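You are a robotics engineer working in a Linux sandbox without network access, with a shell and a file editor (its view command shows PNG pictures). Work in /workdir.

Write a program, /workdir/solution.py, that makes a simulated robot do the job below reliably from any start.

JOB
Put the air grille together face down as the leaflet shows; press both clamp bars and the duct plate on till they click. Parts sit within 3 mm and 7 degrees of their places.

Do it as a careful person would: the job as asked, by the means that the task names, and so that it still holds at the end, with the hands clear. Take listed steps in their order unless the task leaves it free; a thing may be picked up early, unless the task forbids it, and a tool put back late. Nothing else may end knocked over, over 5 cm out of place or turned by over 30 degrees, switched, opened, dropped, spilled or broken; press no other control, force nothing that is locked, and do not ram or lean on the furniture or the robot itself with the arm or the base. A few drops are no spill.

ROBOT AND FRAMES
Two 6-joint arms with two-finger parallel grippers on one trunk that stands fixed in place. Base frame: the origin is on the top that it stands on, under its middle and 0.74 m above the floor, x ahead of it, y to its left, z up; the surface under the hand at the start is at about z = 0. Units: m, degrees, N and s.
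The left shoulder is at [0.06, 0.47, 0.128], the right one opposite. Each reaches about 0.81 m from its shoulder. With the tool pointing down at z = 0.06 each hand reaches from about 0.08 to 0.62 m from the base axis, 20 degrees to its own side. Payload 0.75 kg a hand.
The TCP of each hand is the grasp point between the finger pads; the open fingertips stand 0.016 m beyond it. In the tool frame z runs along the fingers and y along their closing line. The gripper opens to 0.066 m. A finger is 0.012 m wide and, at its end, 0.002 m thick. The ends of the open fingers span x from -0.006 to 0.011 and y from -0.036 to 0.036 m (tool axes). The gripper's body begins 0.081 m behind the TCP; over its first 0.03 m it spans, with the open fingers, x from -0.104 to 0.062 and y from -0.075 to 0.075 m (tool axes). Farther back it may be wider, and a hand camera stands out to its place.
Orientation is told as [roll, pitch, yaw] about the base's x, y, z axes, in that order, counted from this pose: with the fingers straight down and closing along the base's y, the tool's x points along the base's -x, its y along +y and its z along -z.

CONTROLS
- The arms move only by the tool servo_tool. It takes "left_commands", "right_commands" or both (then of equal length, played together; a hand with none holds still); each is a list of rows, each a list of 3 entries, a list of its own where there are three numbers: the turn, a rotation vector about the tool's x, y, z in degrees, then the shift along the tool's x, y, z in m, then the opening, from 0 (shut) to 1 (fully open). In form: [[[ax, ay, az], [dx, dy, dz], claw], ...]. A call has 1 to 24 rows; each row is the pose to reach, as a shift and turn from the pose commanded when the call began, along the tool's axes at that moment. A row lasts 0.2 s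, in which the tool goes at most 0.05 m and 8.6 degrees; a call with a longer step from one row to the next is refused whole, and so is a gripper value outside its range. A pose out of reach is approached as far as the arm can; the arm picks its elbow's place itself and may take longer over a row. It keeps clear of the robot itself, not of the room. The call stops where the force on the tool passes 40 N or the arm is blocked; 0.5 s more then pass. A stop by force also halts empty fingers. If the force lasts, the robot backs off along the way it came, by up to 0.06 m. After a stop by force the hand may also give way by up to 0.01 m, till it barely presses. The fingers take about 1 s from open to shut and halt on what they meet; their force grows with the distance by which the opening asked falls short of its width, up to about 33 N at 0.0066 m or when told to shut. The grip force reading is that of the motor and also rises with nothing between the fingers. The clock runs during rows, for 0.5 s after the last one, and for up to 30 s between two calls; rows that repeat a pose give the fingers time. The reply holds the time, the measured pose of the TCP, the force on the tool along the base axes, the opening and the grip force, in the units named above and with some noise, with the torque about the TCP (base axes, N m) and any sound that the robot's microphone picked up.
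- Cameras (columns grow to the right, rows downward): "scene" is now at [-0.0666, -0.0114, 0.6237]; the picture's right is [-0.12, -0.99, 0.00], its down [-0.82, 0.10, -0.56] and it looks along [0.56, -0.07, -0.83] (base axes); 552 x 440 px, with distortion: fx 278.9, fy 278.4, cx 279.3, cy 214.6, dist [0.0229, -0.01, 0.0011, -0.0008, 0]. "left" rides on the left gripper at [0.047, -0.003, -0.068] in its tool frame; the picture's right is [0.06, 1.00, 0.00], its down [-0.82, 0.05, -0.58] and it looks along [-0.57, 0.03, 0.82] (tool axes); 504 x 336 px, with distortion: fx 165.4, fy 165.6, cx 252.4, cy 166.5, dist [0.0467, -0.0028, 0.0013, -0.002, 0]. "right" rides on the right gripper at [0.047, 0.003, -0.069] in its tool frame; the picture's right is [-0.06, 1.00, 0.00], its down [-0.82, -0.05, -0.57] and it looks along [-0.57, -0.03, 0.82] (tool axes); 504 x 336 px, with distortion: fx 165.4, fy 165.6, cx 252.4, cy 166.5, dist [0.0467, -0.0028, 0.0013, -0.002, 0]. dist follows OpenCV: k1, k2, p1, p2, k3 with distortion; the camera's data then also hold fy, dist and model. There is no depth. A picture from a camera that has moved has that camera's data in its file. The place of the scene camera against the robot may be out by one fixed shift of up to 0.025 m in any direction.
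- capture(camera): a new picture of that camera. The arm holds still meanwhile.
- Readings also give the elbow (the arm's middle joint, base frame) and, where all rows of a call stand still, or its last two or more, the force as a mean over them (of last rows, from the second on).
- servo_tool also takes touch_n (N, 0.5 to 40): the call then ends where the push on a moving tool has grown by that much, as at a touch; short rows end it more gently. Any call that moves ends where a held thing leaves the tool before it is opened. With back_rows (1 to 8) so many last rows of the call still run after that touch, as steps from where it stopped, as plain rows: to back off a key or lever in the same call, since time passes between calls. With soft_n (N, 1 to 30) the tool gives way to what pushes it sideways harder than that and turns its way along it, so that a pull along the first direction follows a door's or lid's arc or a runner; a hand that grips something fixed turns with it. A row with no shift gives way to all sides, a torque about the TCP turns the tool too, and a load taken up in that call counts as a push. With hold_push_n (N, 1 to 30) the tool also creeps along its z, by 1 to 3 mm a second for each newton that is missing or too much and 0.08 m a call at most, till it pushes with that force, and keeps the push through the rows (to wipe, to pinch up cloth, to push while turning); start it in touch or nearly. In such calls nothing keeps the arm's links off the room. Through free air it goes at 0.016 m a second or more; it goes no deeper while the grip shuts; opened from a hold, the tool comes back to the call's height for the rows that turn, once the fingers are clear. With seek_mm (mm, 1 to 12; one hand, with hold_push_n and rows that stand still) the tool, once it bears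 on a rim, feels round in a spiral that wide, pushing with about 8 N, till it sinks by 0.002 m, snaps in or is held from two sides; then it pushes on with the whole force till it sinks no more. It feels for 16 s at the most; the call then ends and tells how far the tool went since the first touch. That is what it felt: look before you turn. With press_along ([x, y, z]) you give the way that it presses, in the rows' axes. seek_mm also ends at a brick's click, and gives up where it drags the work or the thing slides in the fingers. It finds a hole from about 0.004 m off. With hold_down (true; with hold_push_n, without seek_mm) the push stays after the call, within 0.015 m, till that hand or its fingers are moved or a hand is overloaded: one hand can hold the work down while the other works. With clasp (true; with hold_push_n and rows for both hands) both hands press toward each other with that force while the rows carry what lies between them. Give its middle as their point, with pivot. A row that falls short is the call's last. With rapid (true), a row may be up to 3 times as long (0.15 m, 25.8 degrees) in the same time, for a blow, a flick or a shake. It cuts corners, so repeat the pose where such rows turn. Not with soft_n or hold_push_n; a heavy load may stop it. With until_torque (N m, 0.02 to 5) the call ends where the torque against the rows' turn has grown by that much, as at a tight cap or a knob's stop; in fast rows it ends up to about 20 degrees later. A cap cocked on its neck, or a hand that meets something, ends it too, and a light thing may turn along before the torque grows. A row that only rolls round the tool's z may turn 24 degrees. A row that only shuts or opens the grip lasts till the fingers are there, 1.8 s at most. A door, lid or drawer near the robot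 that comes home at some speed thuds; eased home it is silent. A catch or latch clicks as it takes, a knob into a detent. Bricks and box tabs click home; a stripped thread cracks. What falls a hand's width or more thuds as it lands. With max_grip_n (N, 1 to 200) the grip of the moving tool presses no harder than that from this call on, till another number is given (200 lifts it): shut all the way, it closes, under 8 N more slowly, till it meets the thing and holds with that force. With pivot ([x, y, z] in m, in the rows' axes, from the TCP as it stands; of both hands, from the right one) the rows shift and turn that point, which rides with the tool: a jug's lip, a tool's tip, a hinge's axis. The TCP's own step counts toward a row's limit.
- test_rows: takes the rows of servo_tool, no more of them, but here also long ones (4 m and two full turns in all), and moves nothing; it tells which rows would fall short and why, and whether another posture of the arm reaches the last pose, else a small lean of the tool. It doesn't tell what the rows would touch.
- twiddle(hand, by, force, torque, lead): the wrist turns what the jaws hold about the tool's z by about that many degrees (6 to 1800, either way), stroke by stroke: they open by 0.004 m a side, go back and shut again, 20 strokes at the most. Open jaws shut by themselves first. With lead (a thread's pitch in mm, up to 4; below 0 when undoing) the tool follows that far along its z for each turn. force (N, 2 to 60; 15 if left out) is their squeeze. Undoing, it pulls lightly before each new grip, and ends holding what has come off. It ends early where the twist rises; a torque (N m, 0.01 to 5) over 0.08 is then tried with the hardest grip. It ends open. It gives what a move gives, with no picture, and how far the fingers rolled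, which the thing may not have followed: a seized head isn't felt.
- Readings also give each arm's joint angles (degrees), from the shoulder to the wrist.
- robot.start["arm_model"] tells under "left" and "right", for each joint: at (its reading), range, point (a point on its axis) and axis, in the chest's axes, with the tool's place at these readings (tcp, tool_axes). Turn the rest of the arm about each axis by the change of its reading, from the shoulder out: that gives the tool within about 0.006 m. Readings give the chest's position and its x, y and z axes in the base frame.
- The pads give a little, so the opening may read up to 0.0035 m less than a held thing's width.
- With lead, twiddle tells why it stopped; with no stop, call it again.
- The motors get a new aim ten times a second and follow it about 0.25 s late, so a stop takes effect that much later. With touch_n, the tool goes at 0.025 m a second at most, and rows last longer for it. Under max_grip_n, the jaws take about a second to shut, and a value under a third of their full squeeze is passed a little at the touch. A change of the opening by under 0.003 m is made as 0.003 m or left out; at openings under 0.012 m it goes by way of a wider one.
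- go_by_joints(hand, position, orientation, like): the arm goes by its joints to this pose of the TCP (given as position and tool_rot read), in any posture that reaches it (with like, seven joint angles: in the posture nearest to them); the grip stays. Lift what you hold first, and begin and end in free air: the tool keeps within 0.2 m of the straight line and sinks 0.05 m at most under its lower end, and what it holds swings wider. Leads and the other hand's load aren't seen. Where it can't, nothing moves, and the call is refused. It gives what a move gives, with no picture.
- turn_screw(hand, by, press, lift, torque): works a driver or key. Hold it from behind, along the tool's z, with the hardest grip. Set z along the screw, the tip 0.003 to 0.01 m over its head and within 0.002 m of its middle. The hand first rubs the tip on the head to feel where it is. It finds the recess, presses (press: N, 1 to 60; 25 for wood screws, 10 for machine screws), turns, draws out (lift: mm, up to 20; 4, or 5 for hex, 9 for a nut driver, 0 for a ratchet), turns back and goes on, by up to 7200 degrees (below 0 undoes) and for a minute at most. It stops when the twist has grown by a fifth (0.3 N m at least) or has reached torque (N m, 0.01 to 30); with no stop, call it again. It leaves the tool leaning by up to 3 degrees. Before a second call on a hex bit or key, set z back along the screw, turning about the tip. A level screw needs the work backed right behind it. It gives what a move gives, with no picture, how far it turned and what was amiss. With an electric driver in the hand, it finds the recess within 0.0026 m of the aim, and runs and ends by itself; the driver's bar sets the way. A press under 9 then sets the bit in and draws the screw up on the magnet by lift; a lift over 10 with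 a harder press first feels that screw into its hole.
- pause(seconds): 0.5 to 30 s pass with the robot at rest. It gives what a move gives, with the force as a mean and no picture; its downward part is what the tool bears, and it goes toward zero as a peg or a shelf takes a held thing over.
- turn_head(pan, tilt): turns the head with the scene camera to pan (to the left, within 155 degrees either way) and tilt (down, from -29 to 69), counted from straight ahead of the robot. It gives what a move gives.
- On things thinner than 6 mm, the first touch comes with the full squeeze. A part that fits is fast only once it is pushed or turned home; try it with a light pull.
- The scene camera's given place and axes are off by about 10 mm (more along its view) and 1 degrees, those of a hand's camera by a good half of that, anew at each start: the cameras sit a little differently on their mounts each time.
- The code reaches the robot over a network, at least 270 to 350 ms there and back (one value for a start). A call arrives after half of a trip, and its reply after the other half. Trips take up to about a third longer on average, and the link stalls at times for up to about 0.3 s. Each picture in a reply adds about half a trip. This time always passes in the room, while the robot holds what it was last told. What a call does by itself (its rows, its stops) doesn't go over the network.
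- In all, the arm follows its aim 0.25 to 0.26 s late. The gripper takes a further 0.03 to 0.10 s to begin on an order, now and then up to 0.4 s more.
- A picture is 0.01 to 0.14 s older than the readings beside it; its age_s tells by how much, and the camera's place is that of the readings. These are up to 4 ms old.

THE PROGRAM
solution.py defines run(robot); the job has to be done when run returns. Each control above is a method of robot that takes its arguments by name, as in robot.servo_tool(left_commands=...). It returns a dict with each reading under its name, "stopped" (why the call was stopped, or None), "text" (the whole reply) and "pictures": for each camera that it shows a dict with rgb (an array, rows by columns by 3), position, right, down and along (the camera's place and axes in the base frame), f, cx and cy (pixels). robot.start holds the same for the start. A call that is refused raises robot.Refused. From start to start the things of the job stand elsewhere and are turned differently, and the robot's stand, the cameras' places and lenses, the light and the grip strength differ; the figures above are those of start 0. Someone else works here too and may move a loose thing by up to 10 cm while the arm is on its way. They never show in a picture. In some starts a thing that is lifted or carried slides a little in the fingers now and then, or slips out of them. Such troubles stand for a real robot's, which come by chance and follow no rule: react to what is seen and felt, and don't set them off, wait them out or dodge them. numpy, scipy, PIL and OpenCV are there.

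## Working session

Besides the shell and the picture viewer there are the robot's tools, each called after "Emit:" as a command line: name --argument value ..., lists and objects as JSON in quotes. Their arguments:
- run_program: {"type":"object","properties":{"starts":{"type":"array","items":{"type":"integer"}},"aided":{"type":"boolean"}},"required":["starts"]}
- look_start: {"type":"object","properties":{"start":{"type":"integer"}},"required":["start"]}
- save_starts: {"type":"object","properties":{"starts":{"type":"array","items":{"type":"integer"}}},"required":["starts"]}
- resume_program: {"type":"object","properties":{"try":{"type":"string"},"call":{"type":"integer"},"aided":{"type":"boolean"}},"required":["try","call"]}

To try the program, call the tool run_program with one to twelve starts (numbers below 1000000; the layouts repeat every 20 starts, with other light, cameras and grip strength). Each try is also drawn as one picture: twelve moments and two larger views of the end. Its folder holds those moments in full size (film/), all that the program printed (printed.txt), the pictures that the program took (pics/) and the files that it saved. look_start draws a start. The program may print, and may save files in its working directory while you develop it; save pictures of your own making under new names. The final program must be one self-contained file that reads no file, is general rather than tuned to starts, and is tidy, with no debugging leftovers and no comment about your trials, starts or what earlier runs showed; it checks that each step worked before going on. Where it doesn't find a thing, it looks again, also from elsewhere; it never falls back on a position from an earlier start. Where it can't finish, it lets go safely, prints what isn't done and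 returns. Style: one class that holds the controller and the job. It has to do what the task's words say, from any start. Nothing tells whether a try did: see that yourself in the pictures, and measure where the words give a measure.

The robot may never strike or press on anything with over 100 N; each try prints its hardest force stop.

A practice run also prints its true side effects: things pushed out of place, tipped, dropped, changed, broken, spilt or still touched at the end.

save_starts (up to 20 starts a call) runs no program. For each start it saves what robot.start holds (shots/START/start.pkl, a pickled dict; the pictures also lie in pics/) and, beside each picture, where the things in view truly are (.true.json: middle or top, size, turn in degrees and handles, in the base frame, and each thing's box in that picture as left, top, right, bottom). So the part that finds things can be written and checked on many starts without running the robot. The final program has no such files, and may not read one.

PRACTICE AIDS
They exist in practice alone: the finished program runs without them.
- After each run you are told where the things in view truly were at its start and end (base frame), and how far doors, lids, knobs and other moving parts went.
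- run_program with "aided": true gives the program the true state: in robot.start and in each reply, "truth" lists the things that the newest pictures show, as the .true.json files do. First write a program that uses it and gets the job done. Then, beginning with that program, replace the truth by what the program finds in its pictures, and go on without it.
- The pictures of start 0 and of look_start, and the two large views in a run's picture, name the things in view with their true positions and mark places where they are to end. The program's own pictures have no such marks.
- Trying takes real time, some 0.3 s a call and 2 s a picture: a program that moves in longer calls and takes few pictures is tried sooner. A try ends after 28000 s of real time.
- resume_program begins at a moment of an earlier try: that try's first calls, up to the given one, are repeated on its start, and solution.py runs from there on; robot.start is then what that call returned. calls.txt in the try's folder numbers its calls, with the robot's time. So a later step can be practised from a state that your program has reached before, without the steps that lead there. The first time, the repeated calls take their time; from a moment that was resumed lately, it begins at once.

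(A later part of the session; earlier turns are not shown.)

```bash
cd /workdir && cat src/f_job.py
```

```text
# ---------------------------------------------------------------- the job

STEPS = ([(SLAT, flat(0, y, 4)) for y in range(-60, 61, 20)] + [(BAR, flat(x, 0, 24, 90)) for x in (-50, 50)]
         + [(CASSETTE, flat(z=34)), (PLATE, flat(z=36)), (SHUTTER, flat(z=59.5))])
OTHER = dict(left='right', right='left')
PARKING = dict(left=hand_at((250, 400, 210), -20), right=hand_at((250, -400, 210), 20))
MEETING = (290, 0, 140)                 # where one hand passes a part to the other
BETWEEN_SLATS = (-10, 0, 3.5)           # where a bar is held for pressing, so that no fingertip bears on a slat
TRUNK_ROOM = 140                        # how far from the trunk a hand stays while it looks around
FARTHEST = 730                          # how far from a shoulder a part of the job may seem to lie
SEARCH_PLACES = [flat(x, y) for x, y in [*product((230, 420), (120, -120, 300, -300)), (600, 330), (600, -330)]]
# Stands from which a hand looks at a place: back, aside and up from it, then its turn and lean.
ABOVE, CLOSE_ABOVE = (40, 0, 200, 0, 8), (40, 0, 150, 0, 8)
LEFT_AND_RIGHT = (40, 50, 190, -20, 8), (40, -50, 150, 20, 8)
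ALL_ROUND = (70, 75, 130, -40, 12), (20, 0, 190, 0, 8), (70, -75, 130, 40, 12)
# How far off an expected pose may be, along and about the thing's own axes.
SLID, LEVEL, TILTED = (3, 3, 0.05, 0.03, 0.03, 2), (10, 10, 3, 0.3, 0.3, 5), (10, 10, 6, 8, 8, 5)
PINCHED, SPOTTED, ROUGH = (10, 10, 6, 2, 8, 5), (30, 30, 10, 2, 2, 10), (30, 30, 10, 5, 5, 10)
FALLEN, FALLEN_BAR = (30, 30, 15, 20, 15, 10), (30, 30, 15, 2, 15, 10)


def expect(condition, trouble):
    """Breaks off the step in hand unless the condition holds."""
    if not condition:
        raise RuntimeError(trouble)


def new_thing(kind, T, strayed=False):
    """A thing at a pose; one that has `strayed` is only somewhere near it and may lie any way."""
    return Record(identity=object(), kind=kind, pose=T, strayed=strayed, tidy=not strayed, tries=0)


def grips(kind):
    """The ways to hold a thing (tool in the thing's frame), each with its lean."""
    ways = product(range(*kind.lean, 5), range(kind.first, 360, kind.every), (1, -1) if kind.pinch[1] else (1,))
    return [(lean, flat(yaw=yaw) @ tips_at(np.multiply(kind.pinch, (1, side, 1)), 0, lean)) for lean, yaw, side in ways]


def facing_away(part):
    """The turn that makes a held part's x point away from the hand's camera."""
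    return flat(yaw=180 * (part.in_hand[0, 0] > 0))


def bodies(things, without=None):
    return [(thing.kind.shape, thing.pose) for thing in things if thing not in (None, without)]


def side_of(T):
    return 'left' if T[1, 3] > 0 else 'right'


class GrilleJob:
    """The controller of both arms and the steps of the assembly."""

    def __init__(self, robot):
        self.robot = robot
        self.arms = {hand: Record(offsets=np.zeros(6), opening=OPEN, held=None, aim=None) for hand in SIDE}
        self.frame = None
        self.scene_shift = np.zeros(3)
        self.sightings = []
        self.loose = []
        self.placed = None
        self.fitted = []
        self.clicked = False
        self.strictness = 1
        self.note(robot.start)
        for hand, arm in self.arms.items():
            arm.mount = find_mount(make_view(robot.start['pictures'][hand]), hand, arm.width)

    # ------------------------------------------------------------ moving

    def note(self, reply):
        self.reply = reply
        for sound in re.findall(r'snap|pop', reply['text'].partition('heard')[2]):
            self.clicked = sound == 'snap'
        for hand, arm in self.arms.items():
            turn = Rotation.from_euler('xyz', reply[hand + '_tool_rot'], degrees=True).as_rotvec(degrees=True)
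            arm.read = pose(1000 * np.array(reply[hand + '_position']), turn) @ DOWN
            arm.width = 1000 * reply[hand + '_grip_width']
            if arm.held:
                arm.held.pose = self.tool(hand) @ arm.held.in_hand

    def tool(self, hand):
        """Where the tool really is: the joint readings corrected by their learnt offsets."""
        arm = self.arms[hand]
        return tool_pose(hand, joint_angles(hand, arm.read) + arm.offsets)

    def joints_for(self, hand, T):
        return joint_angles(hand, T) - self.arms[hand].offsets

    def reachable(self, hand, T, spare=0):
        if stretch(hand, T) > 604 - spare:
            return False
        joints = self.joints_for(hand, T)
        return (stretch(hand, tool_pose(hand, joints)) < LONGEST - spare
                and (JOINT_RANGES[0] + 3 < joints).all() and (joints < JOINT_RANGES[1] - 3).all())

    def take_hold(self, hand):
        """Commands an arm in free air to stay where it is, which makes the commanded pose known."""
        arm = self.arms[hand]
        arm.aim = tool_pose(hand, joint_angles(hand, arm.read) + joint_play(hand, arm.read)[0])
        turn = Rotation.from_matrix((arm.aim @ DOWN)[:3, :3]).as_euler('xyz', degrees=True)
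        self.note(self.robot.go_by_joints(hand=hand, position=list(arm.aim[:3, 3] / 1000), orientation=list(turn)))

    def send(self, hand, aims, **options):
        """Plays commanded poses as rows."""
        arm = self.arms[hand]
        for first in range(0, len(aims), 24):
            batch = aims[first:first + 24]
            steps = [unpose(inv(arm.aim) @ aim) for aim in batch]
            rows = [[list(step[3:]), list(step[:3] / 1000), arm.opening / OPEN] for step in steps]
            self.note(self.robot.servo_tool(**{hand + '_commands': rows}, **options))
            arm.aim = batch[-1]
            expect(not self.reply['stopped'], self.reply['stopped'])
            expect('out of reach' not in self.reply['text'], f'the {hand} arm fell short')
            if arm.held:
                expect(arm.width > arm.held.kind.thick - 1.4, f'the {arm.held.kind.name} has slipped out')

    def follow(self, hand, path, settle=2):
        """Runs through joint positions, aiming past the sag and the friction of each joint."""
        path, aims = np.clip(path, *JOINT_RANGES), []
        for before, joints in zip(path, path[1:]):
            sag, band = joint_play(hand, tool_pose(hand, joints))
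            aims.append(tool_pose(hand, joints + sag + band * np.clip((joints - before) / 0.03, -1, 1)))
        self.send(hand, aims + aims[-1:] * settle + [tool_pose(hand, path[-1] + sag)])

    def line(self, hand, start, goal, pace):
        return [self.joints_for(hand, between(start, goal, share)) for share in shares(start, goal, pace)]

    def glide(self, hand, goal, pace=15):
        """Goes straight to a pose."""
        self.follow(hand, self.line(hand, self.tool(hand), goal, pace))

    def rise(self, hand, height):
        self.glide(hand, within_reach(hand, withdrawn(self.tool(hand), height)))

    def travel(self, hand, goal, height=120):
        """Goes up to a safe height, swings over by the joints and comes down on a pose."""
        start = self.tool(hand)
        up, over = (within_reach(hand, raised(T, max(0, height - T[2, 3]))) for T in (start, goal))
        swing = np.linspace(self.joints_for(hand, up), self.joints_for(hand, over), 9)
        poses = [tool_pose(hand, joints) for joints in swing]
        count = np.ceil(8 * max(rows_needed(A, B, 35) for A, B in zip(poses, poses[1:]))) + 1
        self.follow(hand, self.line(hand, start, up, 25)[:-1] + list(np.linspace(swing[0], swing[-1], int(count)))
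                    + self.line(hand, over, goal, 25)[1:])

    def steady(self, hand, goal, tolerance=0.7):
        """Goes to a nearby pose and aims anew until the readings agree with it."""
        upright = level(goal @ DOWN)
        for _ in range(5):
            miss = unpose(inv(upright) @ self.tool(hand) @ inv(goal) @ upright)
            if (abs(miss) < tolerance * np.array([1, 1, 2, 1, 1, 0.6])).all():
                break
            self.glide(hand, goal)

    def grip(self, hand, opening):
        arm = self.arms[hand]
        arm.opening = opening
        self.send(hand, [arm.aim] * 3)

    def press(self, hand):
        """Pushes straight down, harder and harder until a click is heard, and eases off again."""
        still, down = [self.arms[hand].aim] * 12, list(-self.tool(hand)[2, :3])
        for force in (10, 14, 18, 22, 26, 30, 30):
            if not self.clicked:
                self.send(hand, still, hold_push_n=force, press_along=down)
        self.send(hand, still, hold_push_n=2, press_along=down)

    def lift_off(self, hand, height=45):
        """Rises from a press or a stop, after which the commanded pose is not known."""
        arm = self.arms[hand]
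        goal = within_reach(hand, withdrawn(self.tool(hand), height))
        for _ in range(3):
            arm.aim = tool_pose(hand, joint_angles(hand, arm.read))
            if goal[2, 3] - self.tool(hand)[2, 3] > 15:
                self.glide(hand, goal)
        self.take_hold(hand)

    def park(self, hand):
        if norm(self.tool(hand)[:3, 3] - PARKING[hand][:3, 3]) > 30:
            self.travel(hand, PARKING[hand], 160)

    # ------------------------------------------------------------ seeing

    def look(self, camera):
        view = make_view(self.robot.capture(camera=camera)['pictures'][camera])
        if camera in SIDE:
            arm = self.arms[camera]
            view.camera = self.tool(camera) @ arm.mount
            hide_fingers(view, self.tool(camera), arm.width + (1 if arm.held else 0))
        else:
            view.camera[:3, 3] += self.scene_shift
        return view

    def overview(self):
        """A picture of the whole work place, with both arms out of the way."""
        for hand in SIDE:
            self.park(hand)
        return self.look('scene')

    def hover(self, hand, T, stand):
        """Looks down on a place."""
        back, aside, height, turn, lean = stand
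        yaw = heading(hand, T[:3, 3])
        position = apply(flat(*T[:2, 3], 0, yaw), (-back, aside, height))
        position[:2] *= max(TRUNK_ROOM / norm(position[:2]), 1)
        self.park(OTHER[hand])
        self.arms[hand].opening = OPEN
        self.travel(hand, within_reach(hand, hand_at(position, yaw + turn, lean)))
        return self.look(hand)

    def look_all_round(self, T):
        hand = self.free_hand(T)
        return [self.hover(hand, T, stand) for stand in ALL_ROUND]

    def watch(self, hand):
        self.arms[hand].opening = OPEN
        self.travel(hand, self.lookout(hand), 150)
        self.sight_frame(self.look(hand), 15, 4)

    def sight(self, views, thing, reach, turn, slack=LEVEL, least=0.5, heights=(0,)):
        """Finds a thing near where it was last seen and notes its pose; False if it is not there."""
        others = bodies([self.frame] + [arm.held for arm in self.arms.values()], without=thing)
        fits = search(views, thing.kind, thing.pose, reach, turn, slack, others, 2 if reach < 30 else 10, heights)
        for fit in fits:
            if fit.score > least * self.strictness:
                thing.pose = fit.pose
                return True
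        return False

    def sight_frame(self, view, reach=9, turn=2, least=0.45):
        self.frame.pose = level(self.frame.pose)
        expect(self.sight([view], self.frame, reach, turn, least=least), 'the frame is not where it was')

    def known(self):
        return [self.frame] + [part for part in self.loose if not part.strayed]

    def beside(self, part, distance):
        """The long parts that lie alongside a part within a distance, other than as they were laid out."""
        limits, here = (80, distance, 16, 20), inv(level(part.pose))
        return [p for p in self.known() if p.kind.slim and p is not part and not (p.tidy and part.tidy)
                and (abs(np.r_[apply(here, p.pose[:3, 3]), wrap(yaw_of(here @ p.pose), 180)]) < limits).all()]

    def spot(self, view, kind):
        """Where things of a kind seem to lie in the scene camera's picture, the likeliest first."""
        fits = search([view], kind, flat(350, 0, kind.floor), 400, 180, SPOTTED, tries=12 if kind.radius < 90 else 6)
        fits = [fit for fit in fits if norm(fit.pose[:2, 3]) > TRUNK_ROOM and fit.pose[0, 3] > 40
                and norm(fit.pose[:2, 3] - shoulder(side_of(fit.pose))[:2]) < FARTHEST]
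        return [new_thing(kind, level(fit.pose, kind.floor)) for fit in fits if fit.score > 0.85 * fits[0].score]

    def calibrate(self, hand, thing):
        """Learns the offsets of the joint readings from looks at a thing that lies level; False if it is not seen."""
        for stand, reach in zip(LEFT_AND_RIGHT, (55, 35)):
            thing.pose = level(thing.pose, thing.kind.floor)
            if not self.sight([self.hover(hand, thing.pose, stand)], thing, reach, 9, ROUGH):
                return False
            in_tool = inv(self.tool(hand)) @ thing.pose
            self.sightings.append((hand, thing, joint_angles(hand, self.arms[hand].read), in_tool))
            for side, offsets in joint_offsets(self.sightings).items():
                self.arms[side].offsets = offsets
            thing.pose = level(self.tool(hand) @ in_tool, thing.kind.floor)
        return True

    def calibrate_on(self, hand, kind, overview):
        """Finds a thing in an overview, or else in new ones with the head turned, and calibrates an arm on it."""
        pan, tilt = self.robot.start['head pan, tilt']
        for turn in (None, 12, -12, 0):
            if turn is not None:
                self.note(self.robot.turn_head(pan=pan + turn, tilt=tilt))
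                overview = self.overview()
            for thing in self.spot(overview, kind)[:2]:
                thing.spotted = thing.pose
                if self.calibrate(hand, thing):
                    return thing

    def get_bearings(self):
        """Finds the frame and the parts, and learns the errors of both arms and of the scene camera."""
        overview = self.overview()
        self.frame = self.calibrate_on('right', FRAME, overview)
        expect(self.frame, 'the frame is not to be found')
        shift = (self.frame.pose - self.frame.spotted)[:3, 3]
        self.scene_shift += shift
        overview.camera[:3, 3] += shift
        cassette = self.calibrate_on('right', CASSETTE, overview)
        if not self.calibrate('left', self.frame):
            self.frame = self.calibrate_on('left', FRAME, self.overview()) or self.frame
        rack = self.calibrate_on('left', RACK, overview)
        slats = [new_thing(SLAT, rack.pose @ flat(0, 28 * k)) for k in range(-3, 4) if rack]
        self.loose = sorted(slats, key=lambda slat: slat.pose[0, 3]) + [cassette] * bool(cassette)
        for kind, count in ((BAR, 2), (PLATE, 1), (SHUTTER, 1)):
            self.loose += self.spot(overview, kind)[:count]

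    def find_frame(self):
        """Looks for the frame anew, in case it was moved. If it does not show, a fallen part may be covering it."""
        hand = self.free_hand(self.frame.pose)
        self.frame.pose = level(self.frame.pose, 0)
        for stand in (ABOVE, *ALL_ROUND):
< truncated lines 300-490 >
... out of reach')
        self.grasp(hand, self.frame, grip, LEVEL)
        try:
            self.glide(hand, level(goal, self.frame.pose[2, 3]) @ inv(self.frame.in_hand), 5)
        finally:
            self.release(hand)
        self.rise(hand, 45)
        self.sight_frame(self.hover(hand, goal, CLOSE_ABOVE), 15, 5)

    def approach(self, part, seat):
        """Brings a hand over a part and tells whether it is there."""
        hand, grip = self.plan_pick(part, seat)
        if not hand:
            return False
        racked = part.kind is SLAT and part.tidy
        self.park(OTHER[hand])
        self.arms[hand].opening = SLAT.wide if racked else OPEN
        self.travel(hand, within_reach(hand, part.pose @ grip @ flat(part.kind.aback, 0, -60)))
        return self.sight([self.look(hand)], part, 12 if racked else 20, 90 if part.kind in SHUTTERS else 8,
                          LEVEL if part.kind.slim else TILTED, 0.7 if part.kind.slim and part.tidy else 0.5,
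                          (0, -8) if part.tidy else (0,)) and self.may_lie(part.kind, part.pose)

    def leads(self, kind):
        """The known loose parts of a kind and, when they are used up, the places where one might be."""
        yield from sorted((part for part in self.loose if part.kind.name == kind.name), key=lambda p: p.tries // 3)
        overview = self.overview()
        explain(overview, bodies(self.known()))
        likely = [thing.pose for form in ((FLAT_SLAT, SLAT) if kind is SLAT else (kind,))
                  for thing in self.spot(overview, form)[:2]]
        for T in likely + [self.frame.pose] + SEARCH_PLACES:
            self.loose.append(new_thing(kind, T, strayed=True))
            yield self.loose[-1]

    def find(self, kind, seat):
        """A loose part of this kind, with a hand over it."""
        for part in self.leads(kind):
            for _ in range(3):
                if part.strayed and not self.hunt(part):
                    break
                # Between a fallen slat and one that stands there is no room for a finger, so it waits its turn.
                if part.kind is FLAT_SLAT and any(p.kind is SLAT and p.tries < 3 for p in self.beside(part, 40)):
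                    break
                if self.approach(part, seat):
                    return part
                part.strayed = True
            if part.strayed:
                self.loose.remove(part)
        raise RuntimeError(f'no {kind.name} is to be found')

    def pick(self, kind, seat):
        """Finds a part and lifts it."""
        self.shift_frame(self.seats_in_reach)
        part = self.find(kind, seat)
        if part.kind.slim and part.tidy:
            part.pose = level(part.pose)
        # Should the grip fail, the part is looked for anew.
        part.strayed = True
        hand, grip = self.plan_pick(part, seat)
        expect(hand, f'the {kind.name} is out of reach')
        self.park(OTHER[hand])
        self.grasp(hand, part, grip, LEVEL if part.kind.slim else TILTED, 6 if part.tidy else 14)
        self.loose.remove(part)
        self.rise(hand, 30)
        return hand

    def hand_over(self, giver):
        """Passes a slat or bar to the other hand, which takes it a quarter turn further round."""
        taker, part = OTHER[giver], self.arms[giver].held
        kind, side = part.kind.rolled, SIDE[giver]
        middle = part.in_hand @ facing_away(part) @ flat(z=part.kind.top / 2)
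        self.park(taker)
        self.travel(giver, pose(MEETING, (-45 * side, 0, 0)) @ inv(middle), MEETING[2])
        quarter_turn = pose(turn=(90 * side, 0, 0)) @ flat(0, 0, -kind.top / 2, 180)
        turned = new_thing(kind, self.tool(giver) @ middle @ quarter_turn)
        turned.tidy = False
        grip = tips_at(kind.pinch, 0, 20)
        self.arms[taker].opening = OPEN
        self.travel(taker, turned.pose @ flat(-15, 0, 70) @ grip, 0)
        views = []
        for aside in (-50 * np.sign(turned.pose[2, 1]), 0):
            self.glide(taker, turned.pose @ flat(-15, aside, 45) @ grip)
            views.append(self.look(taker))
        fits = search(views, OFFERED_SLAT if kind is SLAT else kind, turned.pose, 15, 9, PINCHED, (), 6, (0, -7, 7))
        expect(fits and fits[0].score > 0.4 * self.strictness, f'the {kind.name} is not seen in the other hand')
        turned.pose = fits[0].pose
        self.arms[giver].held = None
        try:
            self.grasp(taker, turned, grip)
        finally:
            self.arms[giver].held = part
        self.release(giver)
        self.rise(giver, 60)
        self.park(giver)
        return taker

    def above(self, part, height):
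        """The tool's pose for holding a part over its seat with its underside at a height."""
        return self.frame.pose @ raised(part.seat, height - part.seat[2, 3]) @ inv(part.in_hand)

    def bring_over(self, hand, seat):
        """Carries the held part to its seat, the way round that suits the arm best."""
        part = self.arms[hand].held
        kind, grip = part.kind, inv(part.in_hand)
        self.shift_frame(lambda frame, spare: any(self.reachable(hand, mouth @ grip, spare - 6)
                                                  for mouth in self.mouths(frame, kind, seat)))
        strains = [self.strain(hand, within_reach(hand, mouth @ grip), self.watcher(hand, kind))
                   + stretch(hand, mouth @ grip) - stretch(hand, within_reach(hand, mouth @ grip))
                   for mouth in self.mouths(self.frame.pose, kind, seat)]
        part.seat = seat @ flat(yaw=kind.period * np.argmin(strains))
        if kind in (CASSETTE, PLATE):
            self.watch(OTHER[hand])
        else:
            self.park(OTHER[hand])
        # Held a little ahead, a long part leaves the near rim in view and shows its own near end well.
        first = self.above(part, kind.mouth + 18) @ pose((0 if kind in (CASSETTE, PLATE) else -12, 0, 0))
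        self.travel(hand, within_reach(hand, first), max(first[2, 3] + 35, min(self.tool(hand)[2, 3], 170)))
        self.measure(hand, afresh=True)

    def line_up(self, hand, part):
        for _ in range(4):
            self.steady(hand, self.above(part, part.kind.mouth + (4 if part.tidy else 7)))
            miss = self.measure(hand)
            if abs(miss[:2]).max() < 0.9 and abs(miss[5]) < (2 if part.kind in SHUTTERS else 0.6):
                return
        expect(abs(miss[:2]).max() < 3, f'the {part.kind.name} cannot be brought over its seat')

    def dip(self, hand, part):
        """Lowers a slat or bar until it is seen below the rim. Gives the way it tips if an end catches, else 0."""
        before = part.in_hand
        for depth in (7, 12, 17):
            self.glide(hand, self.above(part, part.kind.mouth - depth), 4)
            height = self.measure(hand)[2] + part.seat[2, 3]
            tipped = unpose(inv(before) @ part.in_hand)[4]
            if abs(tipped) > 1.6:
                return np.sign(tipped)
            if height < part.kind.mouth - 6:
                break
        return 0

    def enter(self, hand, part):
        """Works a slat or bar past the rim, moving it away from an end that catches there."""
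        # The far end tips the part more readily, so it is the better side to err on.
        part.in_hand = part.in_hand @ flat(0.5 * np.sign(part.in_hand[0, 0]))
        for _ in range(4):
            self.line_up(hand, part)
            way = self.dip(hand, part)
            if not way:
                return
            self.rise(hand, 14)
            part.in_hand = part.in_hand @ flat(-2 * way)
        raise RuntimeError(f'the {part.kind.name} catches on the rim')

    def lower_in(self, hand, seat):
        """Lines the held part up over its seat and lowers it in."""
        part = self.arms[hand].held
        kind = part.kind
        self.bring_over(hand, seat)
        if kind.slim:
            self.enter(hand, part)
        else:
            self.line_up(hand, part)
            self.glide(hand, self.above(part, kind.mouth - 3), 4)
        if kind is SLAT:
            self.steady(hand, self.above(part, 19))
        self.clicked = False
        self.glide(hand, self.above(part, seat[2, 3] + (kind in (BAR, PLATE))), 5)
        miss = self.measure(hand)
        # A slat that has sunk in the fingers seems higher than it is; it only has to be down between the teeth.
        leeway = 10 if kind is SLAT else 4.5 if part.tidy else 7
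        expect(self.clicked or miss[2] < leeway and abs(miss[3:5]).max() < 5, f'the {kind.name} did not go in')

    def leave(self, hand):
        """Lets go of the part in its seat."""
        self.placed = self.arms[hand].held
        self.release(hand)

    def press_home(self, hand):
        """Presses the held part and lets go of it if it clicks. A bar is first gripped near its middle."""
        part = self.arms[hand].held
        if part.kind is BAR and not self.clicked:
            self.grip(hand, BAR.loose)
            seated = self.frame.pose @ raised(part.seat, 1)
            tools = [seated @ facing_away(part) @ tips_at(BETWEEN_SLATS, 0, lean) for lean in range(10, 36, 5)]
            self.steady(hand, min(tools, key=lambda T: max(stretch(hand, T), LONGEST - 15)), 0.8)
            part.in_hand = inv(self.tool(hand)) @ seated
            self.grip(hand, 0)
        try:
            self.press(hand)
        finally:
            if self.clicked:
                self.leave(hand)
        self.lift_off(hand)
        return self.clicked

    def place(self, kind, seat):
        """Takes a part, turns it the right way up, and leaves it in its seat. Gives the hand that did so."""
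        hand = next((hand for hand, arm in self.arms.items() if arm.held), None) or self.pick(kind, seat)
        if kind.slim and self.arms[hand].held.kind is not kind:
            hand = self.hand_over(hand)
        if kind not in (BAR, PLATE):
            self.lower_in(hand, seat)
            self.leave(hand)
            self.rise(hand, 45)
            return hand
        for presses in range(4):
            # A bar that goes into its seat and will not click is upside down.
            if kind is BAR and presses == 2:
                hand = self.hand_over(self.hand_over(hand))
            self.lower_in(hand, seat)
            if self.press_home(hand):
                return hand
            expect(not self.placed, f'the {kind.name} came loose again')
        raise RuntimeError(f'the {kind.name} did not click')

    def confirm(self, views):
        """Whether the part just placed is seen in its seat; if so, it counts as part of the frame from now on."""
        part, work = self.placed, assembled(self.fitted + [self.placed])
        fits = search(views, work, level(self.frame.pose), 9, 2, LEVEL)
        if not fits or fits[0].score < 0.45 * self.strictness:
            return False
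        self.frame.pose = fits[0].pose
        part.pose = self.frame.pose @ part.seat
        slack = (0.7, 0.7, 1, 1, 0.7, 0.5) if part.kind.slim else (3, 3, 3, 3, 3, 5)
        if not self.sight(views, part, 1, 0, slack) or (abs(self.off_seat(part)) > (3, 3, 4, 5, 5, 6)).any():
            return False
        self.fitted.append(part)
        self.frame.kind, self.placed = work, None
        return True

    def fit(self, kind, seat):
        """Puts a part into its seat and checks it, from all round if the first look leaves doubt."""
        if not self.placed:
            hand = self.place(kind, seat)
            self.arms[hand].opening = OPEN
            self.glide(hand, within_reach(hand, self.tool(hand) @ pose((-10, 0, 0))))
            if self.confirm([self.look(hand)]):
                return
            self.find_frame()
        if kind in (BAR, PLATE) and not self.clicked or not self.confirm(self.look_all_round(self.frame.pose)):
            self.loose.insert(0, new_thing(kind, self.frame.pose @ seat, strayed=True))
            self.placed = None
            raise RuntimeError(f'the {kind.name} is not in its seat')

    def put_back(self, hand):
        """Sets the held part down where it was taken from; a long one that had strayed, before or behind the frame."""
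        part = self.arms[hand].held
        places = [part.home]
        if part.kind.slim and not part.tidy:
            square = flat(*self.frame.pose[:2, 3], 0, wrap(yaw_of(self.frame.pose), 90))
            places = [square @ flat(x, 0, 0, yaw) for x, yaw in product((-128, 128), (90, -90))]
        goal = min((place @ inv(part.in_hand) for place in places), key=lambda T: self.strain(hand, raised(T, 25)))
        self.park(OTHER[hand])
        self.travel(hand, within_reach(hand, raised(goal, 25)), goal[2, 3] + part.kind.mouth + 45)
        self.steady(hand, within_reach(hand, raised(goal, 12)))
        self.glide(hand, within_reach(hand, goal), 5)
        self.loose.insert(0, new_thing(part.kind, part.pose, strayed=True))
        self.release(hand)
        self.rise(hand, 45)

    def free_hands(self, let_go):
        """Gets both hands into the open and notes where a part fell; puts a held part back if told to `let_go`."""
        for hand, arm in self.arms.items():
            slipped = f'({hand} hand): the held thing left' in self.reply['text']
            if arm.held and (slipped or arm.width < arm.held.kind.thick - 1.2):
                self.loose.insert(0, new_thing(arm.held.kind, arm.held.pose, strayed=True))
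                arm.held = None
        for hand, arm in sorted(self.arms.items(), key=lambda item: item[1].held is not None):
            if self.tool(hand)[2, 3] < 200:
                self.lift_off(hand, 50)
            else:
                self.take_hold(hand)
            if arm.held and let_go:
                self.put_back(hand)

    def persist(self, step, attempts):
        """Carries out a step, getting clear and starting it anew after each mishap; False if it never works."""
        for attempt in range(attempts):
            # In poor light even a true fit scores low, so a little less is asked each time.
            self.strictness = 1 - 0.025 * attempt
            try:
                if attempt:
                    self.free_hands(let_go=attempt % 2 == 0)
                    if self.frame:
                        self.find_frame()
                step()
                return True
            except (RuntimeError, ValueError, self.robot.Refused) as trouble:
                print(trouble)
        return False

    def stand_clear(self):
        self.free_hands(let_go=True)
        for hand in SIDE:
            self.park(hand)

    def run(self):
        self.persist(self.stand_clear, 2)
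        if self.persist(self.get_bearings, 3):
            for kind, seat in STEPS:
                if not self.persist(partial(self.fit, kind, seat), 10):
                    break
        self.persist(self.stand_clear, 3)
        missing = [kind.name for kind, _ in STEPS[len(self.fitted):]]
        print('Not fitted: ' + ', '.join(missing) if missing else 'The grille is assembled.')


def run(robot):
    GrilleJob(robot).run()
```

```bash
cd /workdir && sed -n 296,495p src/f_job.py
```

```text
        """Looks for the frame anew, in case it was moved. If it does not show, a fallen part may be covering it."""
        hand = self.free_hand(self.frame.pose)
        self.frame.pose = level(self.frame.pose, 0)
        for stand in (ABOVE, *ALL_ROUND):
            if self.sight([self.hover(hand, self.frame.pose, stand)], self.frame, 120, 45):
                break
        self.park(hand)

    def may_lie(self, kind, T):
        """Whether a loose part can have this pose: it is not one of those fitted, nor does it pierce the frame."""
        seated = [self.frame.pose @ other.seat for other in self.fitted if other.kind.name == kind.name]
        ridge = apply(T, [(x, 0, kind.top + 6) for x in range(-70, 71, 2)])
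        return (all(gap(kind, T, seat) > 10 or T[2, 3] > seat[2, 3] + 8 for seat in seated)
                and not (kind.slim and buried([(FRAME.shape, self.frame.pose)], ridge)))

    def hunt(self, part):
        """Looks from three sides for a part that has strayed; False if it is not near."""
        around = level(part.pose, 0)
        views = self.look_all_round(around)
        self.sight(views, self.frame, 9, 2)
        for view in views:
            explain(view, bodies(self.known()))
        forms = (SLAT, FLAT_SLAT) if part.kind.name == SLAT.name else (BAR if part.kind.slim else part.kind,)
        tilts = [(0, 0), (0, -12), (0, 12)] + [(-12, 0), (12, 0)] * (not part.kind.slim)
        slack, heights = FALLEN_BAR if BAR in forms else FALLEN, (1, *range(10, part.kind.mouth + 3, 12))
        found = [(fit, kind) for kind in forms for fit in
                 search(views, kind, around, 120, 180, slack, bodies([self.frame]), 8, heights, tilts)
                 if fit.score > (0.42 if kind.slim else 0.35) * self.strictness and self.may_lie(kind, fit.pose)
                 and (kind.name != SLAT.name or np.median(tints(views, kind, fit.pose, PALENESS)) > 0.08)]
        if not found:
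            return False
        fit, kind = max(found, key=lambda pair: pair[0].score)
        part.kind, part.pose, part.strayed, part.tidy = kind, fit.pose, False, False
        return True

    def measure(self, hand, afresh=False):
        """How far the held part is from its seat. A part that hides the frame is watched by the other hand."""
        part = self.arms[hand].held
        if part.kind in (CASSETTE, PLATE):
            views = [self.look(OTHER[hand])]
            expect(self.sight(views, self.frame, 6, 2, SLID, 0.25), 'the frame is not where it was')
            expect(self.sight(views, part, 15, 6 if afresh else 2, (10, 10, 6, 3, 3, 5), least=0.45)
                   or self.sight(views, part, 25, 15, TILTED, 0.45, (0, -8)), f'the {part.kind.name} has slid')
        else:
            view = self.look(hand)
            # The lower the hand, the more of the frame is hidden behind its own wall.
            self.sight_frame(view, 12 if afresh else 5, least=np.interp(part.pose[2, 3], (20, 62), (0.22, 0.38)))
            self.sight_held(view, part, afresh)
        part.in_hand = inv(self.tool(hand)) @ part.pose
        return self.off_seat(part)

    def sight_held(self, view, part, afresh):
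        """Finds how a part really lies in the fingers of the hand that looks; `afresh` if it may have slid far."""
        if part.kind.slim:
            turn = facing_away(part)
            part.pose = follow_ends(view, part.kind, part.pose @ turn, afresh) @ turn
            return
        pads = flat(*part.kind.pinch, part.kind.first)
        slides = [(0, 0, 0)] + afresh * list(product((0, -5, 5), (0, -5), (0, -10, 10)))
        fits = [refine([view], part.kind.shape, part.pose @ pads @ pose((x, 0, z), (0, pitch, 0)) @ inv(pads),
                       (3 if afresh else 1, 1, 2, 2, 3, 3), bodies([self.frame]),
                       reaches=(8, 5, 3, 2) if afresh else (4, 3, 2)) for x, z, pitch in slides]
        fit = max(fits, key=lambda fit: fit.score - norm(unpose(inv(part.pose) @ fit.pose)) / 200)
        expect(fit.score > 0.35, f'the {part.kind.name} has slid')
        part.pose = fit.pose

    def off_seat(self, part):
        return unpose(inv(self.frame.pose @ part.seat) @ part.pose)

    # ------------------------------------------------------------ planning

    def free_hand(self, T):
        """The empty hand that is nearer to a place."""
        hand = side_of(T)
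        return OTHER[hand] if self.arms[hand].held else hand

    def strain(self, hand, T, other=None):
        """How awkward a pose is for an arm; infinite if it is out of reach."""
        if not self.reachable(hand, T):
            return np.inf
        return 0.4 * max(stretch(hand, T) - 560, 0) + 0.07 * abs(joint_angles(hand, T)[5]) + crowding(T, other)

    def plan(self, hand, thing, goals, other=None):
        """The best grip on a thing (tool in its frame) for taking it to one of the goals; None if there is none."""
        obstacles = bodies([body for body in self.known() if norm((body.pose - thing.pose)[:3, 3]) < 250], thing)
        options = []
        for lean, grip in grips(thing.kind):
            cost = lean + self.strain(hand, raised(thing.pose @ grip, 25))
            if cost < np.inf:
                cost += min(self.strain(hand, goal @ grip, other) for goal in goals)
                cost += 10 * buried(obstacles, apply(thing.pose @ grip, hand_points(thing.kind.wide)))
                options.append((cost, grip))
        cost, grip = min(options, key=lambda option: option[0], default=(np.inf, None))
        return grip if cost < np.inf else None

    def mouths(self, frame, kind, seat):
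        """The poses of a part just over its seat, each way round that it may lie there."""
        over = raised(frame @ seat, kind.mouth + 10 - seat[2, 3])
        return [over @ flat(yaw=yaw) for yaw in range(0, 360, kind.period)]

    def watcher(self, hand, kind):
        return self.lookout(OTHER[hand]) if kind in (CASSETTE, PLATE) else None

    def plan_pick(self, part, seat):
        """The hand that is to take a part, and its grip; if need be, one that cannot reach the seat as yet."""
        near = side_of(part.pose)
        seats = self.mouths(self.frame.pose, part.kind, seat)
        choices = [(near, seats), (OTHER[near], seats), (near, [part.pose])]
        if part.kind is FLAT_SLAT:
            choices = [('right', [part.pose]), ('left', [part.pose])]
        for kind, (hand, goals) in product(SHUTTERS if part.kind in SHUTTERS else [part.kind], choices):
            part.kind = kind
            grip = self.plan(hand, part, goals, self.watcher(hand, kind))
            if grip is not None:
                return hand, grip
        return None, None

    def lookout(self, hand):
        """The pose from which a hand's camera sees the frame over a corner."""
        centre = self.frame.pose[:3, 3]
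        yaw = heading(hand, centre)
        yaw += np.clip(wrap(yaw_of(self.frame.pose) + 45 - yaw, 90), -25, 25)
        return hand_at(apply(flat(*centre[:2], 0, yaw), (-165, 0, 175)), yaw, 40)

    def seats_in_reach(self, frame, spare):
        """Whether all seats still to fill could be reached, with some length of arm to `spare`."""
        return all(any(self.reachable('right' if kind in (CASSETTE, PLATE) else 'left', mouth @ grip, spare)
                       for mouth in self.mouths(frame, kind, seat)[:1] for _, grip in grips(kind)[::-1])
                   for kind, seat in STEPS[len(self.fitted):])

    # ------------------------------------------------------------ handling

    def grasp(self, hand, thing, grip, slack=None, margin=6):
        """Comes down on a thing and shuts the fingers on it; looks once more first if it may be off by `slack`."""
        arm, kind = self.arms[hand], thing.kind
        clear = flat(z=kind.top - kind.pinch[2] + margin)
        neighbours = self.beside(thing, 25) if kind.slim else []
        if kind is SLAT and any(other.kind is FLAT_SLAT for other in neighbours):
            grip = raised(grip, 5)
        # Of a slat that leans on something, the fingers reach both edges only if they lean less than it does.
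        aim = pose(turn=(-np.degrees(thing.pose[2, 1]) / 2, 0, 0)) @ grip if kind is FLAT_SLAT else grip
        # Less of an opening gets past a neighbour; after a miss, the other opening is tried.
        wide = kind.thick + 6 if kind.slim and (thing.tries + bool(neighbours)) % 2 else kind.wide
        arm.opening = wide if kind.slim else max(wide, 40)
        self.travel(hand, thing.pose @ clear @ aim @ flat(kind.aback), min(self.tool(hand)[2, 3] - 10, 120))
        if slack:
            expect(self.sight([self.look(hand)], thing, 6, 2, slack, 0.45), f'the {kind.name} is not where it was')
        arm.opening = wide
        self.steady(hand, thing.pose @ clear @ aim, 1.5)
        thing.tries += 1
        if kind is FLAT_SLAT:
            # The fingertips have to stay on the ground while they shut, so each miss calls for a deeper aim.
            self.glide(hand, raised(thing.pose @ aim, -2 * min(thing.tries, 3)), 4)
        else:
            self.steady(hand, thing.pose @ aim, 1)
        seen = inv(self.tool(hand)) @ thing.pose
        self.grip(hand, 0)
        if kind in (BAR, FLAT_SLAT) and abs(arm.width - kind.rolled.thick) < abs(arm.width - kind.thick):
            thing.kind = kind.rolled
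        if abs(arm.width - thing.kind.thick) > 1.4:
            thing.kind = kind
            self.grip(hand, wide)
            raise RuntimeError(f'the fingers missed the {kind.name}')
        # Shutting centres the thing between the pads and, unless they meet only its edges, turns it parallel to them.
        tips, kept = pose((3, 0, 16)), (thing.kind is FLAT_SLAT, 1, 0)
        miss = unpose(inv(tips) @ seen @ grip @ tips)
        thing.in_hand = tips @ pose(miss[:3] * (1, 0, 1), miss[3:] * kept) @ inv(grip @ tips)
        thing.home = thing.pose
        arm.held = thing

    def release(self, hand):
        arm = self.arms[hand]
        kind, arm.held = arm.held.kind, None
        self.grip(hand, kind.loose)

    def shift_frame(self, in_reach):
        """Slides the frame as little as is needed to make `in_reach(frame pose, spare length)` hold."""
        start = level(self.frame.pose)
        if in_reach(start, 0 if self.fitted else 6):
            return
        corners = list(product((-105, 105), (-105, 105), (0,)))

        def bother(T):
            """The boards lie close by on both sides, so going sideways counts for more."""
            before, after = apply(start, corners)[:, 1], apply(T, corners)[:, 1]
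            return gap(FRAME, start, T) + 3 * max(after.max() - before.max(), before.min() - after.min(), 0)

        goals = sorted((flat(x, y) @ start @ flat(yaw=yaw) for x, y, yaw in
                        product(range(-100, 1, 10), range(-90, 91, 10), range(-25, 26, 5))), key=bother)
        goal = next((T for T in goals if in_reach(T, 12)), None)
        expect(goal is not None, 'the frame is out of reach')
        hand = self.free_hand(start)
        self.sight_frame(self.hover(hand, start, CLOSE_ABOVE))
        grip = self.plan(hand, self.frame, [raised(goal, 25)])
        expect(grip is not None, 'the frame is out of reach')
        self.grasp(hand, self.frame, grip, LEVEL)
        try:
            self.glide(hand, level(goal, self.frame.pose[2, 3]) @ inv(self.frame.in_hand), 5)
        finally:
            self.release(hand)
```

```bash
cd /workdir && cat src/c_parts.py src/e_arm.py; cat tp.sh
```

```text
# ---------------------------------------------------------------- the parts (origin: middle of the underside)

def frame_solids():
    """The slots run along x; the combs and the seats of the clamp bars lie at x = -50 and 50."""
    wall = prism('white', [(80, 3), (84, 3), (84, 44), (81.1, 44), (80, 40)], 0, (-84, 84))
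    solids = around(wall + box('white', (-105, 105), (80, 105), (0, 3)), 4)
    comb = box('black', (45, 55), (-80, 80), (3, 4))
    for y in range(-70, 71, 20):
        tooth = [(y + s * w, z) for s in (-1, 1) for w, z in ((7.85, 4), (7.85, 12), (5.85, 16))]
        comb += prism('black', tooth, 0, (45, 55))
    for ys in ((-80, -74), (74, 80)):
        comb += box('black', (43.35, 56.65), ys, (12, 24))
        for s in (-1, 1):
            post = [(50 + s * w, z) for w, z in ((6.65, 12), (10.35, 12), (10.35, 33.4), (8.85, 33.4), (6.65, 29.9))]
            comb += prism('black', post, 1, ys)
    return solids + around(comb, 2)


def cassette_solids():
    quarter = box('teal', (-79.2, 71.7), (71.7, 79.2), (0, 8.5)) + box('teal', (10, 71.7), (-2.9, 2.9), (1, 8.5))
    return around(quarter, 4) + disc('teal', 11, (1, 24)) + box('mesh', (-71.7, 71.7), (-71.7, 71.7), (1, 6))


def plate_solids():
    return (box('steel', (-88.5, 88.5), (-88.5, 88.5), (0, 11)) + ring('steel', (37.6, 40), (11, 46))
            + ring('steel', (33.3, 37.6), (11, 23.5)))


def shutter_solids():
    """The tab runs along x."""
    return (ring('white', (31.5, 36), (0, 18)) + disc('flap', 31.5, (1, 7))
            + box('white', (-31.5, 31.5), (-2, 2), (2, 18)) + box('white', (-17.5, 17.5), (-2, 2), (18, 38)))


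def finger_solids(opening, whole=False):
    """The fingertips in the tool frame or, if `whole`, all of the fingers that the camera sees."""
    tip = ((-2.2, 8.0), (0.3, 1.2), 16)
    pieces = [[tip, ((-10.7, 13.4), (2.4, 11.8), -10)]]
    if whole:
        pieces = [[tip, ((-20, 18), (3.5, 21), -36), ((-45, 18), (4, 26), -85)],
                  [((-20, 17), (4, 22), -33), ((-20, 21), (4, 34), -42), ((-20, 21), (4, 42), -85)]]
    return [(np.array([(x, side * (opening / 2 + y), z) for xs, ys, z in piece for x in xs for y in ys]), 'black')
            for piece in pieces for side in (-1, 1)]


def new_kind(name, solids, period, floor, **handling):
    """A sort of thing: it looks the same every `period` degrees and usually rests at height `floor`.

    The fingertips take it at `pinch`, from the direction `first` and `every` so many degrees on, with a `lean`
    between two limits, open by `wide` before and by `loose` after; they then read about `thick`. To see all of it,
    the hand stays `aback` of that place. It enters its seat with its underside at height `mouth`. `cue` weighs red,
    green and blue to make it stand out from its surroundings.
    """
    shape = model(solids)
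    size = np.ptp(shape.points, axis=0)
    return Record(identity=object(), name=name, shape=shape, period=period, floor=floor, top=size[2],
                  ground='board' if floor else 'table', radius=norm(shape.points[:, :2], axis=1).max(),
                  slim=size[0] > 5 * size[1],
                  **{'first': 0, 'every': 180, 'lean': (0, 30), 'aback': 0, 'mouth': 44, **handling})


WHITENESS, PALENESS, REDNESS, GLOW = (0, 0, 1), (-1, 0, 1), (2.5, -2.5, 0), (2.5, -2, 0)
SLAT = new_kind('slat', box('white', (-79, 79), (-1.5, 1.5), (0, 20)), 180, 9,
                pinch=(-35, 0, 8), lean=(10, 30), wide=22, loose=9, thick=1.8, cue=WHITENESS)
FLAT_SLAT = new_kind('slat', box('white', (-79, 79), (-10, 10), (0, 2.5)), 180, 0,
                     pinch=(-30, 0, -3), aback=12, wide=32, loose=30, thick=18.7, cue=WHITENESS)
# Held out aslant, a slat shows a face that is in the shade and ends that are not.
OFFERED_SLAT = new_kind('slat', box('white', (-78.8, 78.8), (-1.5, 1.5), (0, 20))
                        + around(box('lit', (78.8, 79), (-1.5, 1.5), (0, 20)), 2), 180, 9)
OFFERED_SLAT.shape.emphasis[OFFERED_SLAT.shape.spans[:, 2] != 0] = 3
BAR = new_kind('clamp bar', box('orange', (-79.5, 79.5), (-6, 6), (0, 10)), 180, 9,
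               pinch=(-36, 0, 2), lean=(10, 30), wide=26, loose=20, thick=10.7, cue=GLOW)
SIDEWAYS_BAR = new_kind('clamp bar', box('orange', (-79.5, 79.5), (-5, 5), (0, 12)), 180, 9,
                        pinch=(-36, 0, 2), lean=(10, 30), wide=26, loose=20, thick=8.7, cue=GLOW)
CASSETTE = new_kind('filter cassette', cassette_solids(), 90, 9,
                    pinch=(0, 0, 11), every=15, wide=50, loose=36, thick=20.6)
PLATE = new_kind('duct plate', plate_solids(), 90, 9, pinch=(0, 38.8, 29), every=15, wide=26, loose=16, thick=2.2)
SHUTTER = new_kind('draught shutter', shutter_solids(), 180, 9,
                   pinch=(0, 0, 23), wide=30, loose=16, thick=3.8, mouth=82)
# Taken by the ends of its tab, a shutter that lies crosswise to the arm can be reached from farther away.
ENDWISE_SHUTTER = new_kind('draught shutter', shutter_solids(), 180, 9,
                           pinch=(0, 0, 23), first=90, lean=(0, 40), wide=52, loose=46, thick=34.7, mouth=82)
SHUTTERS = SHUTTER, ENDWISE_SHUTTER
FRAME = new_kind('frame', frame_solids(), 180, 0, pinch=(0, 82, 32), every=90, wide=24, loose=20, thick=3)
RACK = new_kind('row of slats', [s for k in range(-3, 4) for s in moved(SLAT.shape.solids, flat(0, 28 * k))], 180, 9)
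# What a long part becomes by a quarter turn about its length.
SLAT.rolled, FLAT_SLAT.rolled, BAR.rolled, SIDEWAYS_BAR.rolled = FLAT_SLAT, SLAT, SIDEWAYS_BAR, BAR


def assembled(parts):
    """The frame with parts in it as one thing, without the edges that are lost in its shadows."""
    solids = list(FRAME.shape.solids)
    for part in parts:
        solids += moved(part.kind.shape.solids, part.seat)
        if part.kind is SLAT:
            solids += moved(box('shadow', (-81, 81), (-20, 20), (-4, -3.5)), part.seat)
        if part.kind is PLATE:
            solids += moved(ring('shadow', (37.4, 37.6), (11, 45.8)) + disc('shadow', 37.5, (11, 23.6)), part.seat)
    shape = model(solids)
    shape.emphasis[:] = 1
    x, y, z = shape.points.T
    inside, radius = np.maximum(abs(x), abs(y)) < 82, np.hypot(x, y)
    shaded = inside & (z < 20) & (y < max([part.seat[1, 3] + 8 for part in parts if part.kind is SLAT], default=-99))
    shiny = (radius < 41) & (z > 46) & ((z < 81.9) | (radius > 37.7))
    work = Record(**{**vars(FRAME), 'shape': only(shape, ~shaded & ~shiny & ((z > 0.6) | ~inside))})
    # Once a part covers the frame, the fingers find no room at its wall and take it by that part.
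    cover, height = parts[-1].kind, parts[-1].seat[2, 3]
    if not cover.slim:
        vars(work).update({key: vars(cover)[key] for key in ('every', 'wide', 'loose', 'thick')},
                          pinch=np.add(cover.pinch, (0, 0, height)), top=cover.top + height)
    return work

# ---------------------------------------------------------------- the arms

SIDE = dict(left=1, right=-1)
DOWN = pose(turn=(0, 180, 0))
UPPER_ARM, FOREARM, HAND = np.array([60, 0, 300]), 300, 199.7
OPEN = 66.0
LONGEST = 590           # the greatest distance from shoulder to wrist that is used
JOINT_RANGES = np.array([(-170, -100, 5, -170, -100, -168), (170, 68, 171, 170, 123, 168)])
HAND_BALLS = np.array([(-62, 0, -120), (10, -35, -120), (10, 35, -120), (45, 0, -95), (0, 0, -200), (0, 0, -45)])


def shoulder(hand):
    return np.array([60, 470 * SIDE[hand], 128])


def tool_pose(hand, joints):
    waist, lift, elbow, roll, wrist, spin = joints
    s = -SIDE[hand]
    return (flat(*shoulder(hand), s * waist) @ pose(turn=(0, lift, 0)) @ pose(UPPER_ARM, (0, elbow - 90, 0))
            @ pose((FOREARM, 0, 0), (s * roll, 0, 0)) @ pose(turn=(0, wrist, 0))
            @ pose((HAND, 0, 0), (s * spin, 0, 0)) @ pose(turn=(0, 90, 0)))


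def stretch(hand, T):
    """Distance from the shoulder to the wrist with the tool at T."""
    return norm(T[:3, 3] - HAND * T[:3, 2] - shoulder(hand))


def joint_angles(hand, T):
    wrist = T[:3, 3] - HAND * T[:3, 2] - shoulder(hand)
    upper, kink = norm(UPPER_ARM), np.arctan2(UPPER_ARM[0], UPPER_ARM[2])
    bend = np.arccos(np.clip((wrist @ wrist - upper ** 2 - FOREARM ** 2) / (2 * upper * FOREARM), -1, 1))
    lift = (np.arctan2(norm(wrist[:2]), wrist[2]) - kink
            - np.arctan2(FOREARM * np.sin(bend), upper + FOREARM * np.cos(bend)))
    waist, lift, elbow = np.degrees([np.arctan2(wrist[1], wrist[0]), lift, bend + kink])
    rest = inv(flat(yaw=waist) @ pose(turn=(0, lift + elbow - 90, 0))) @ T @ pose(turn=(0, -90, 0))
    roll, pitch, spin = Rotation.from_matrix(rest[:3, :3]).as_euler('XYX', degrees=True)
    s = -SIDE[hand]
    return np.array([s * waist, lift, elbow, s * roll, pitch, s * spin])


def hand_at(position, yaw, lean=0):
    """The tool pointing down with its camera looking along `yaw`, its fingers leaning that way."""
    return flat(*position, yaw) @ pose(turn=(0, -lean, 0)) @ DOWN


def tips_at(position, yaw, lean=0):
    """As `hand_at`, with the position being that of the fingertips."""
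    return hand_at(position, yaw, lean) @ pose((-3, 0, -16))


def raised(T, height):
    return pose((0, 0, height)) @ T


def withdrawn(T, distance):
    """The tool moved upwards within the plane of its fingers, clear of what is between them."""
    way = np.array([0, 0, 1]) - T[2, 1] * T[:3, 1]
    return pose(distance * way / norm(way)) @ T


def heading(hand, position):
    """The direction in which the arm points to reach a position."""
    x, y = position[:2] - shoulder(hand)[:2]
    return np.degrees(np.arctan2(y, x))


def joint_play(hand, T):
    """How far each joint has to be aimed off against its sag, and how far its friction holds it back."""
    out = norm((T[:3, 3] - HAND * T[:3, 2] - shoulder(hand))[:2]) - 200
    return (np.array([0, -0.35 - 0.0026 * out, -0.55, 0, 0, 0]),
            np.array([0.27, 0.3 + 0.0015 * out, 0.5, 0.12, 0.17, 0.33]))


def between(A, B, share):
    step = unpose(inv(A) @ B) * share
    return A @ pose(step[:3], step[3:])


def joint_offsets(sightings):
    """The offsets of both arms' joint readings with which the things seen lie level and stay where they are."""
    def misfit(offsets):
        terms, earlier = [offsets / np.tile((1.7, 1, 1, 4, 4, 4), 2)], {}
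        offsets = dict(zip(SIDE, offsets.reshape(2, 6)))
        for hand, thing, joints, in_tool in sightings:
            T = tool_pose(hand, joints + offsets[hand]) @ in_tool
            terms.append([(T[2, 3] - thing.kind.floor) / 1.5, *np.degrees(T[:2, 2]) / 0.35])
            before, seen_by = earlier.get(id(thing), (T, hand))
            step = unpose(inv(before) @ T)
            step[5] = wrap(step[5], thing.kind.period)
            terms.append(step[[0, 1, 5]] / ((1, 1, 0.4) if hand == seen_by else (3, 3, 2)))
            earlier[id(thing)] = T, hand
        return np.concatenate(terms)

    rough = least_squares(misfit, np.zeros(12), loss='soft_l1').x
    return dict(zip(SIDE, least_squares(misfit, rough, loss='cauchy', f_scale=2).x.reshape(2, 6)))


def hand_points(opening):
    """Points on the fingers and under the camera and the rail, in the tool frame."""
    fingers = [(3 + x * (5 + 0.25 * up), side * (opening / 2 + out * (2 + 0.42 * up)), 16 - up)
               for x, side, out, up in product((-1, 1), (-1, 1), (0, 0.35, 0.7, 1), (6, 14, 24, 36))]
    return np.array(fingers + [(x, y, -62) for x, y in product((50, 65), (-20, 0, 20))])


def crowding(T, other=None):
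    """How far a hand at T comes too near to the trunk, to what stands behind the work, or to another hand."""
    balls = apply(T, HAND_BALLS)
    trunk = 110 - norm(balls[:, :2], axis=1).min()
    ahead = (balls[:, 0] + 45 - 0.35 * balls[:, 2]).max() - max(T[0, 3], 440)
    beside = 0 if other is None else 115 - norm(balls[:, None] - apply(other, HAND_BALLS), axis=2).min()
    return max(trunk, 0) + max(beside, 0) + 0.3 * max(ahead, 0)


def within_reach(hand, T):
    """The pose, moved towards the shoulder or away from it as far as need be."""
    outward = (T[:3, 3] - HAND * T[:3, 2] - shoulder(hand)) * (1, 1, 0)
    T = pose(outward * max(150 / norm(outward) - 1, 0)) @ T
    while stretch(hand, T) > LONGEST:
        T = pose(-2 * outward / norm(outward)) @ T
    return T


def rows_needed(A, B, pace):
    change = unpose(inv(A) @ B)
    return max(norm(change[:3]) / pace, norm(change[3:]) / 6, 1e-3)


def shares(A, B, pace):
    return np.linspace(0, 1, int(np.ceil(rows_needed(A, B, pace))) + 1)
for d in runs/$1_start*; do echo == $d; awk '/HUNT/{h=$0; print} /^PLAN/{p=$0; w=(h!=""||ho)} /HANDOVER/{ho=1; w=1; hh=$0} w&&/grip (left|right) 0 ->/{print "      ", p, "=>", $5, (ho?hh:""); w=0; h=""; ho=0} /TROUBLE/{print} /CHECK/{print substr($0,1,14), $NF}' $d/dev.txt | sed 's/>> HUNT True//; s/tidy False//; s/PLAN//; s/TROUBLE/!/; s/  */ /g' | cut -c1-115; done
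```

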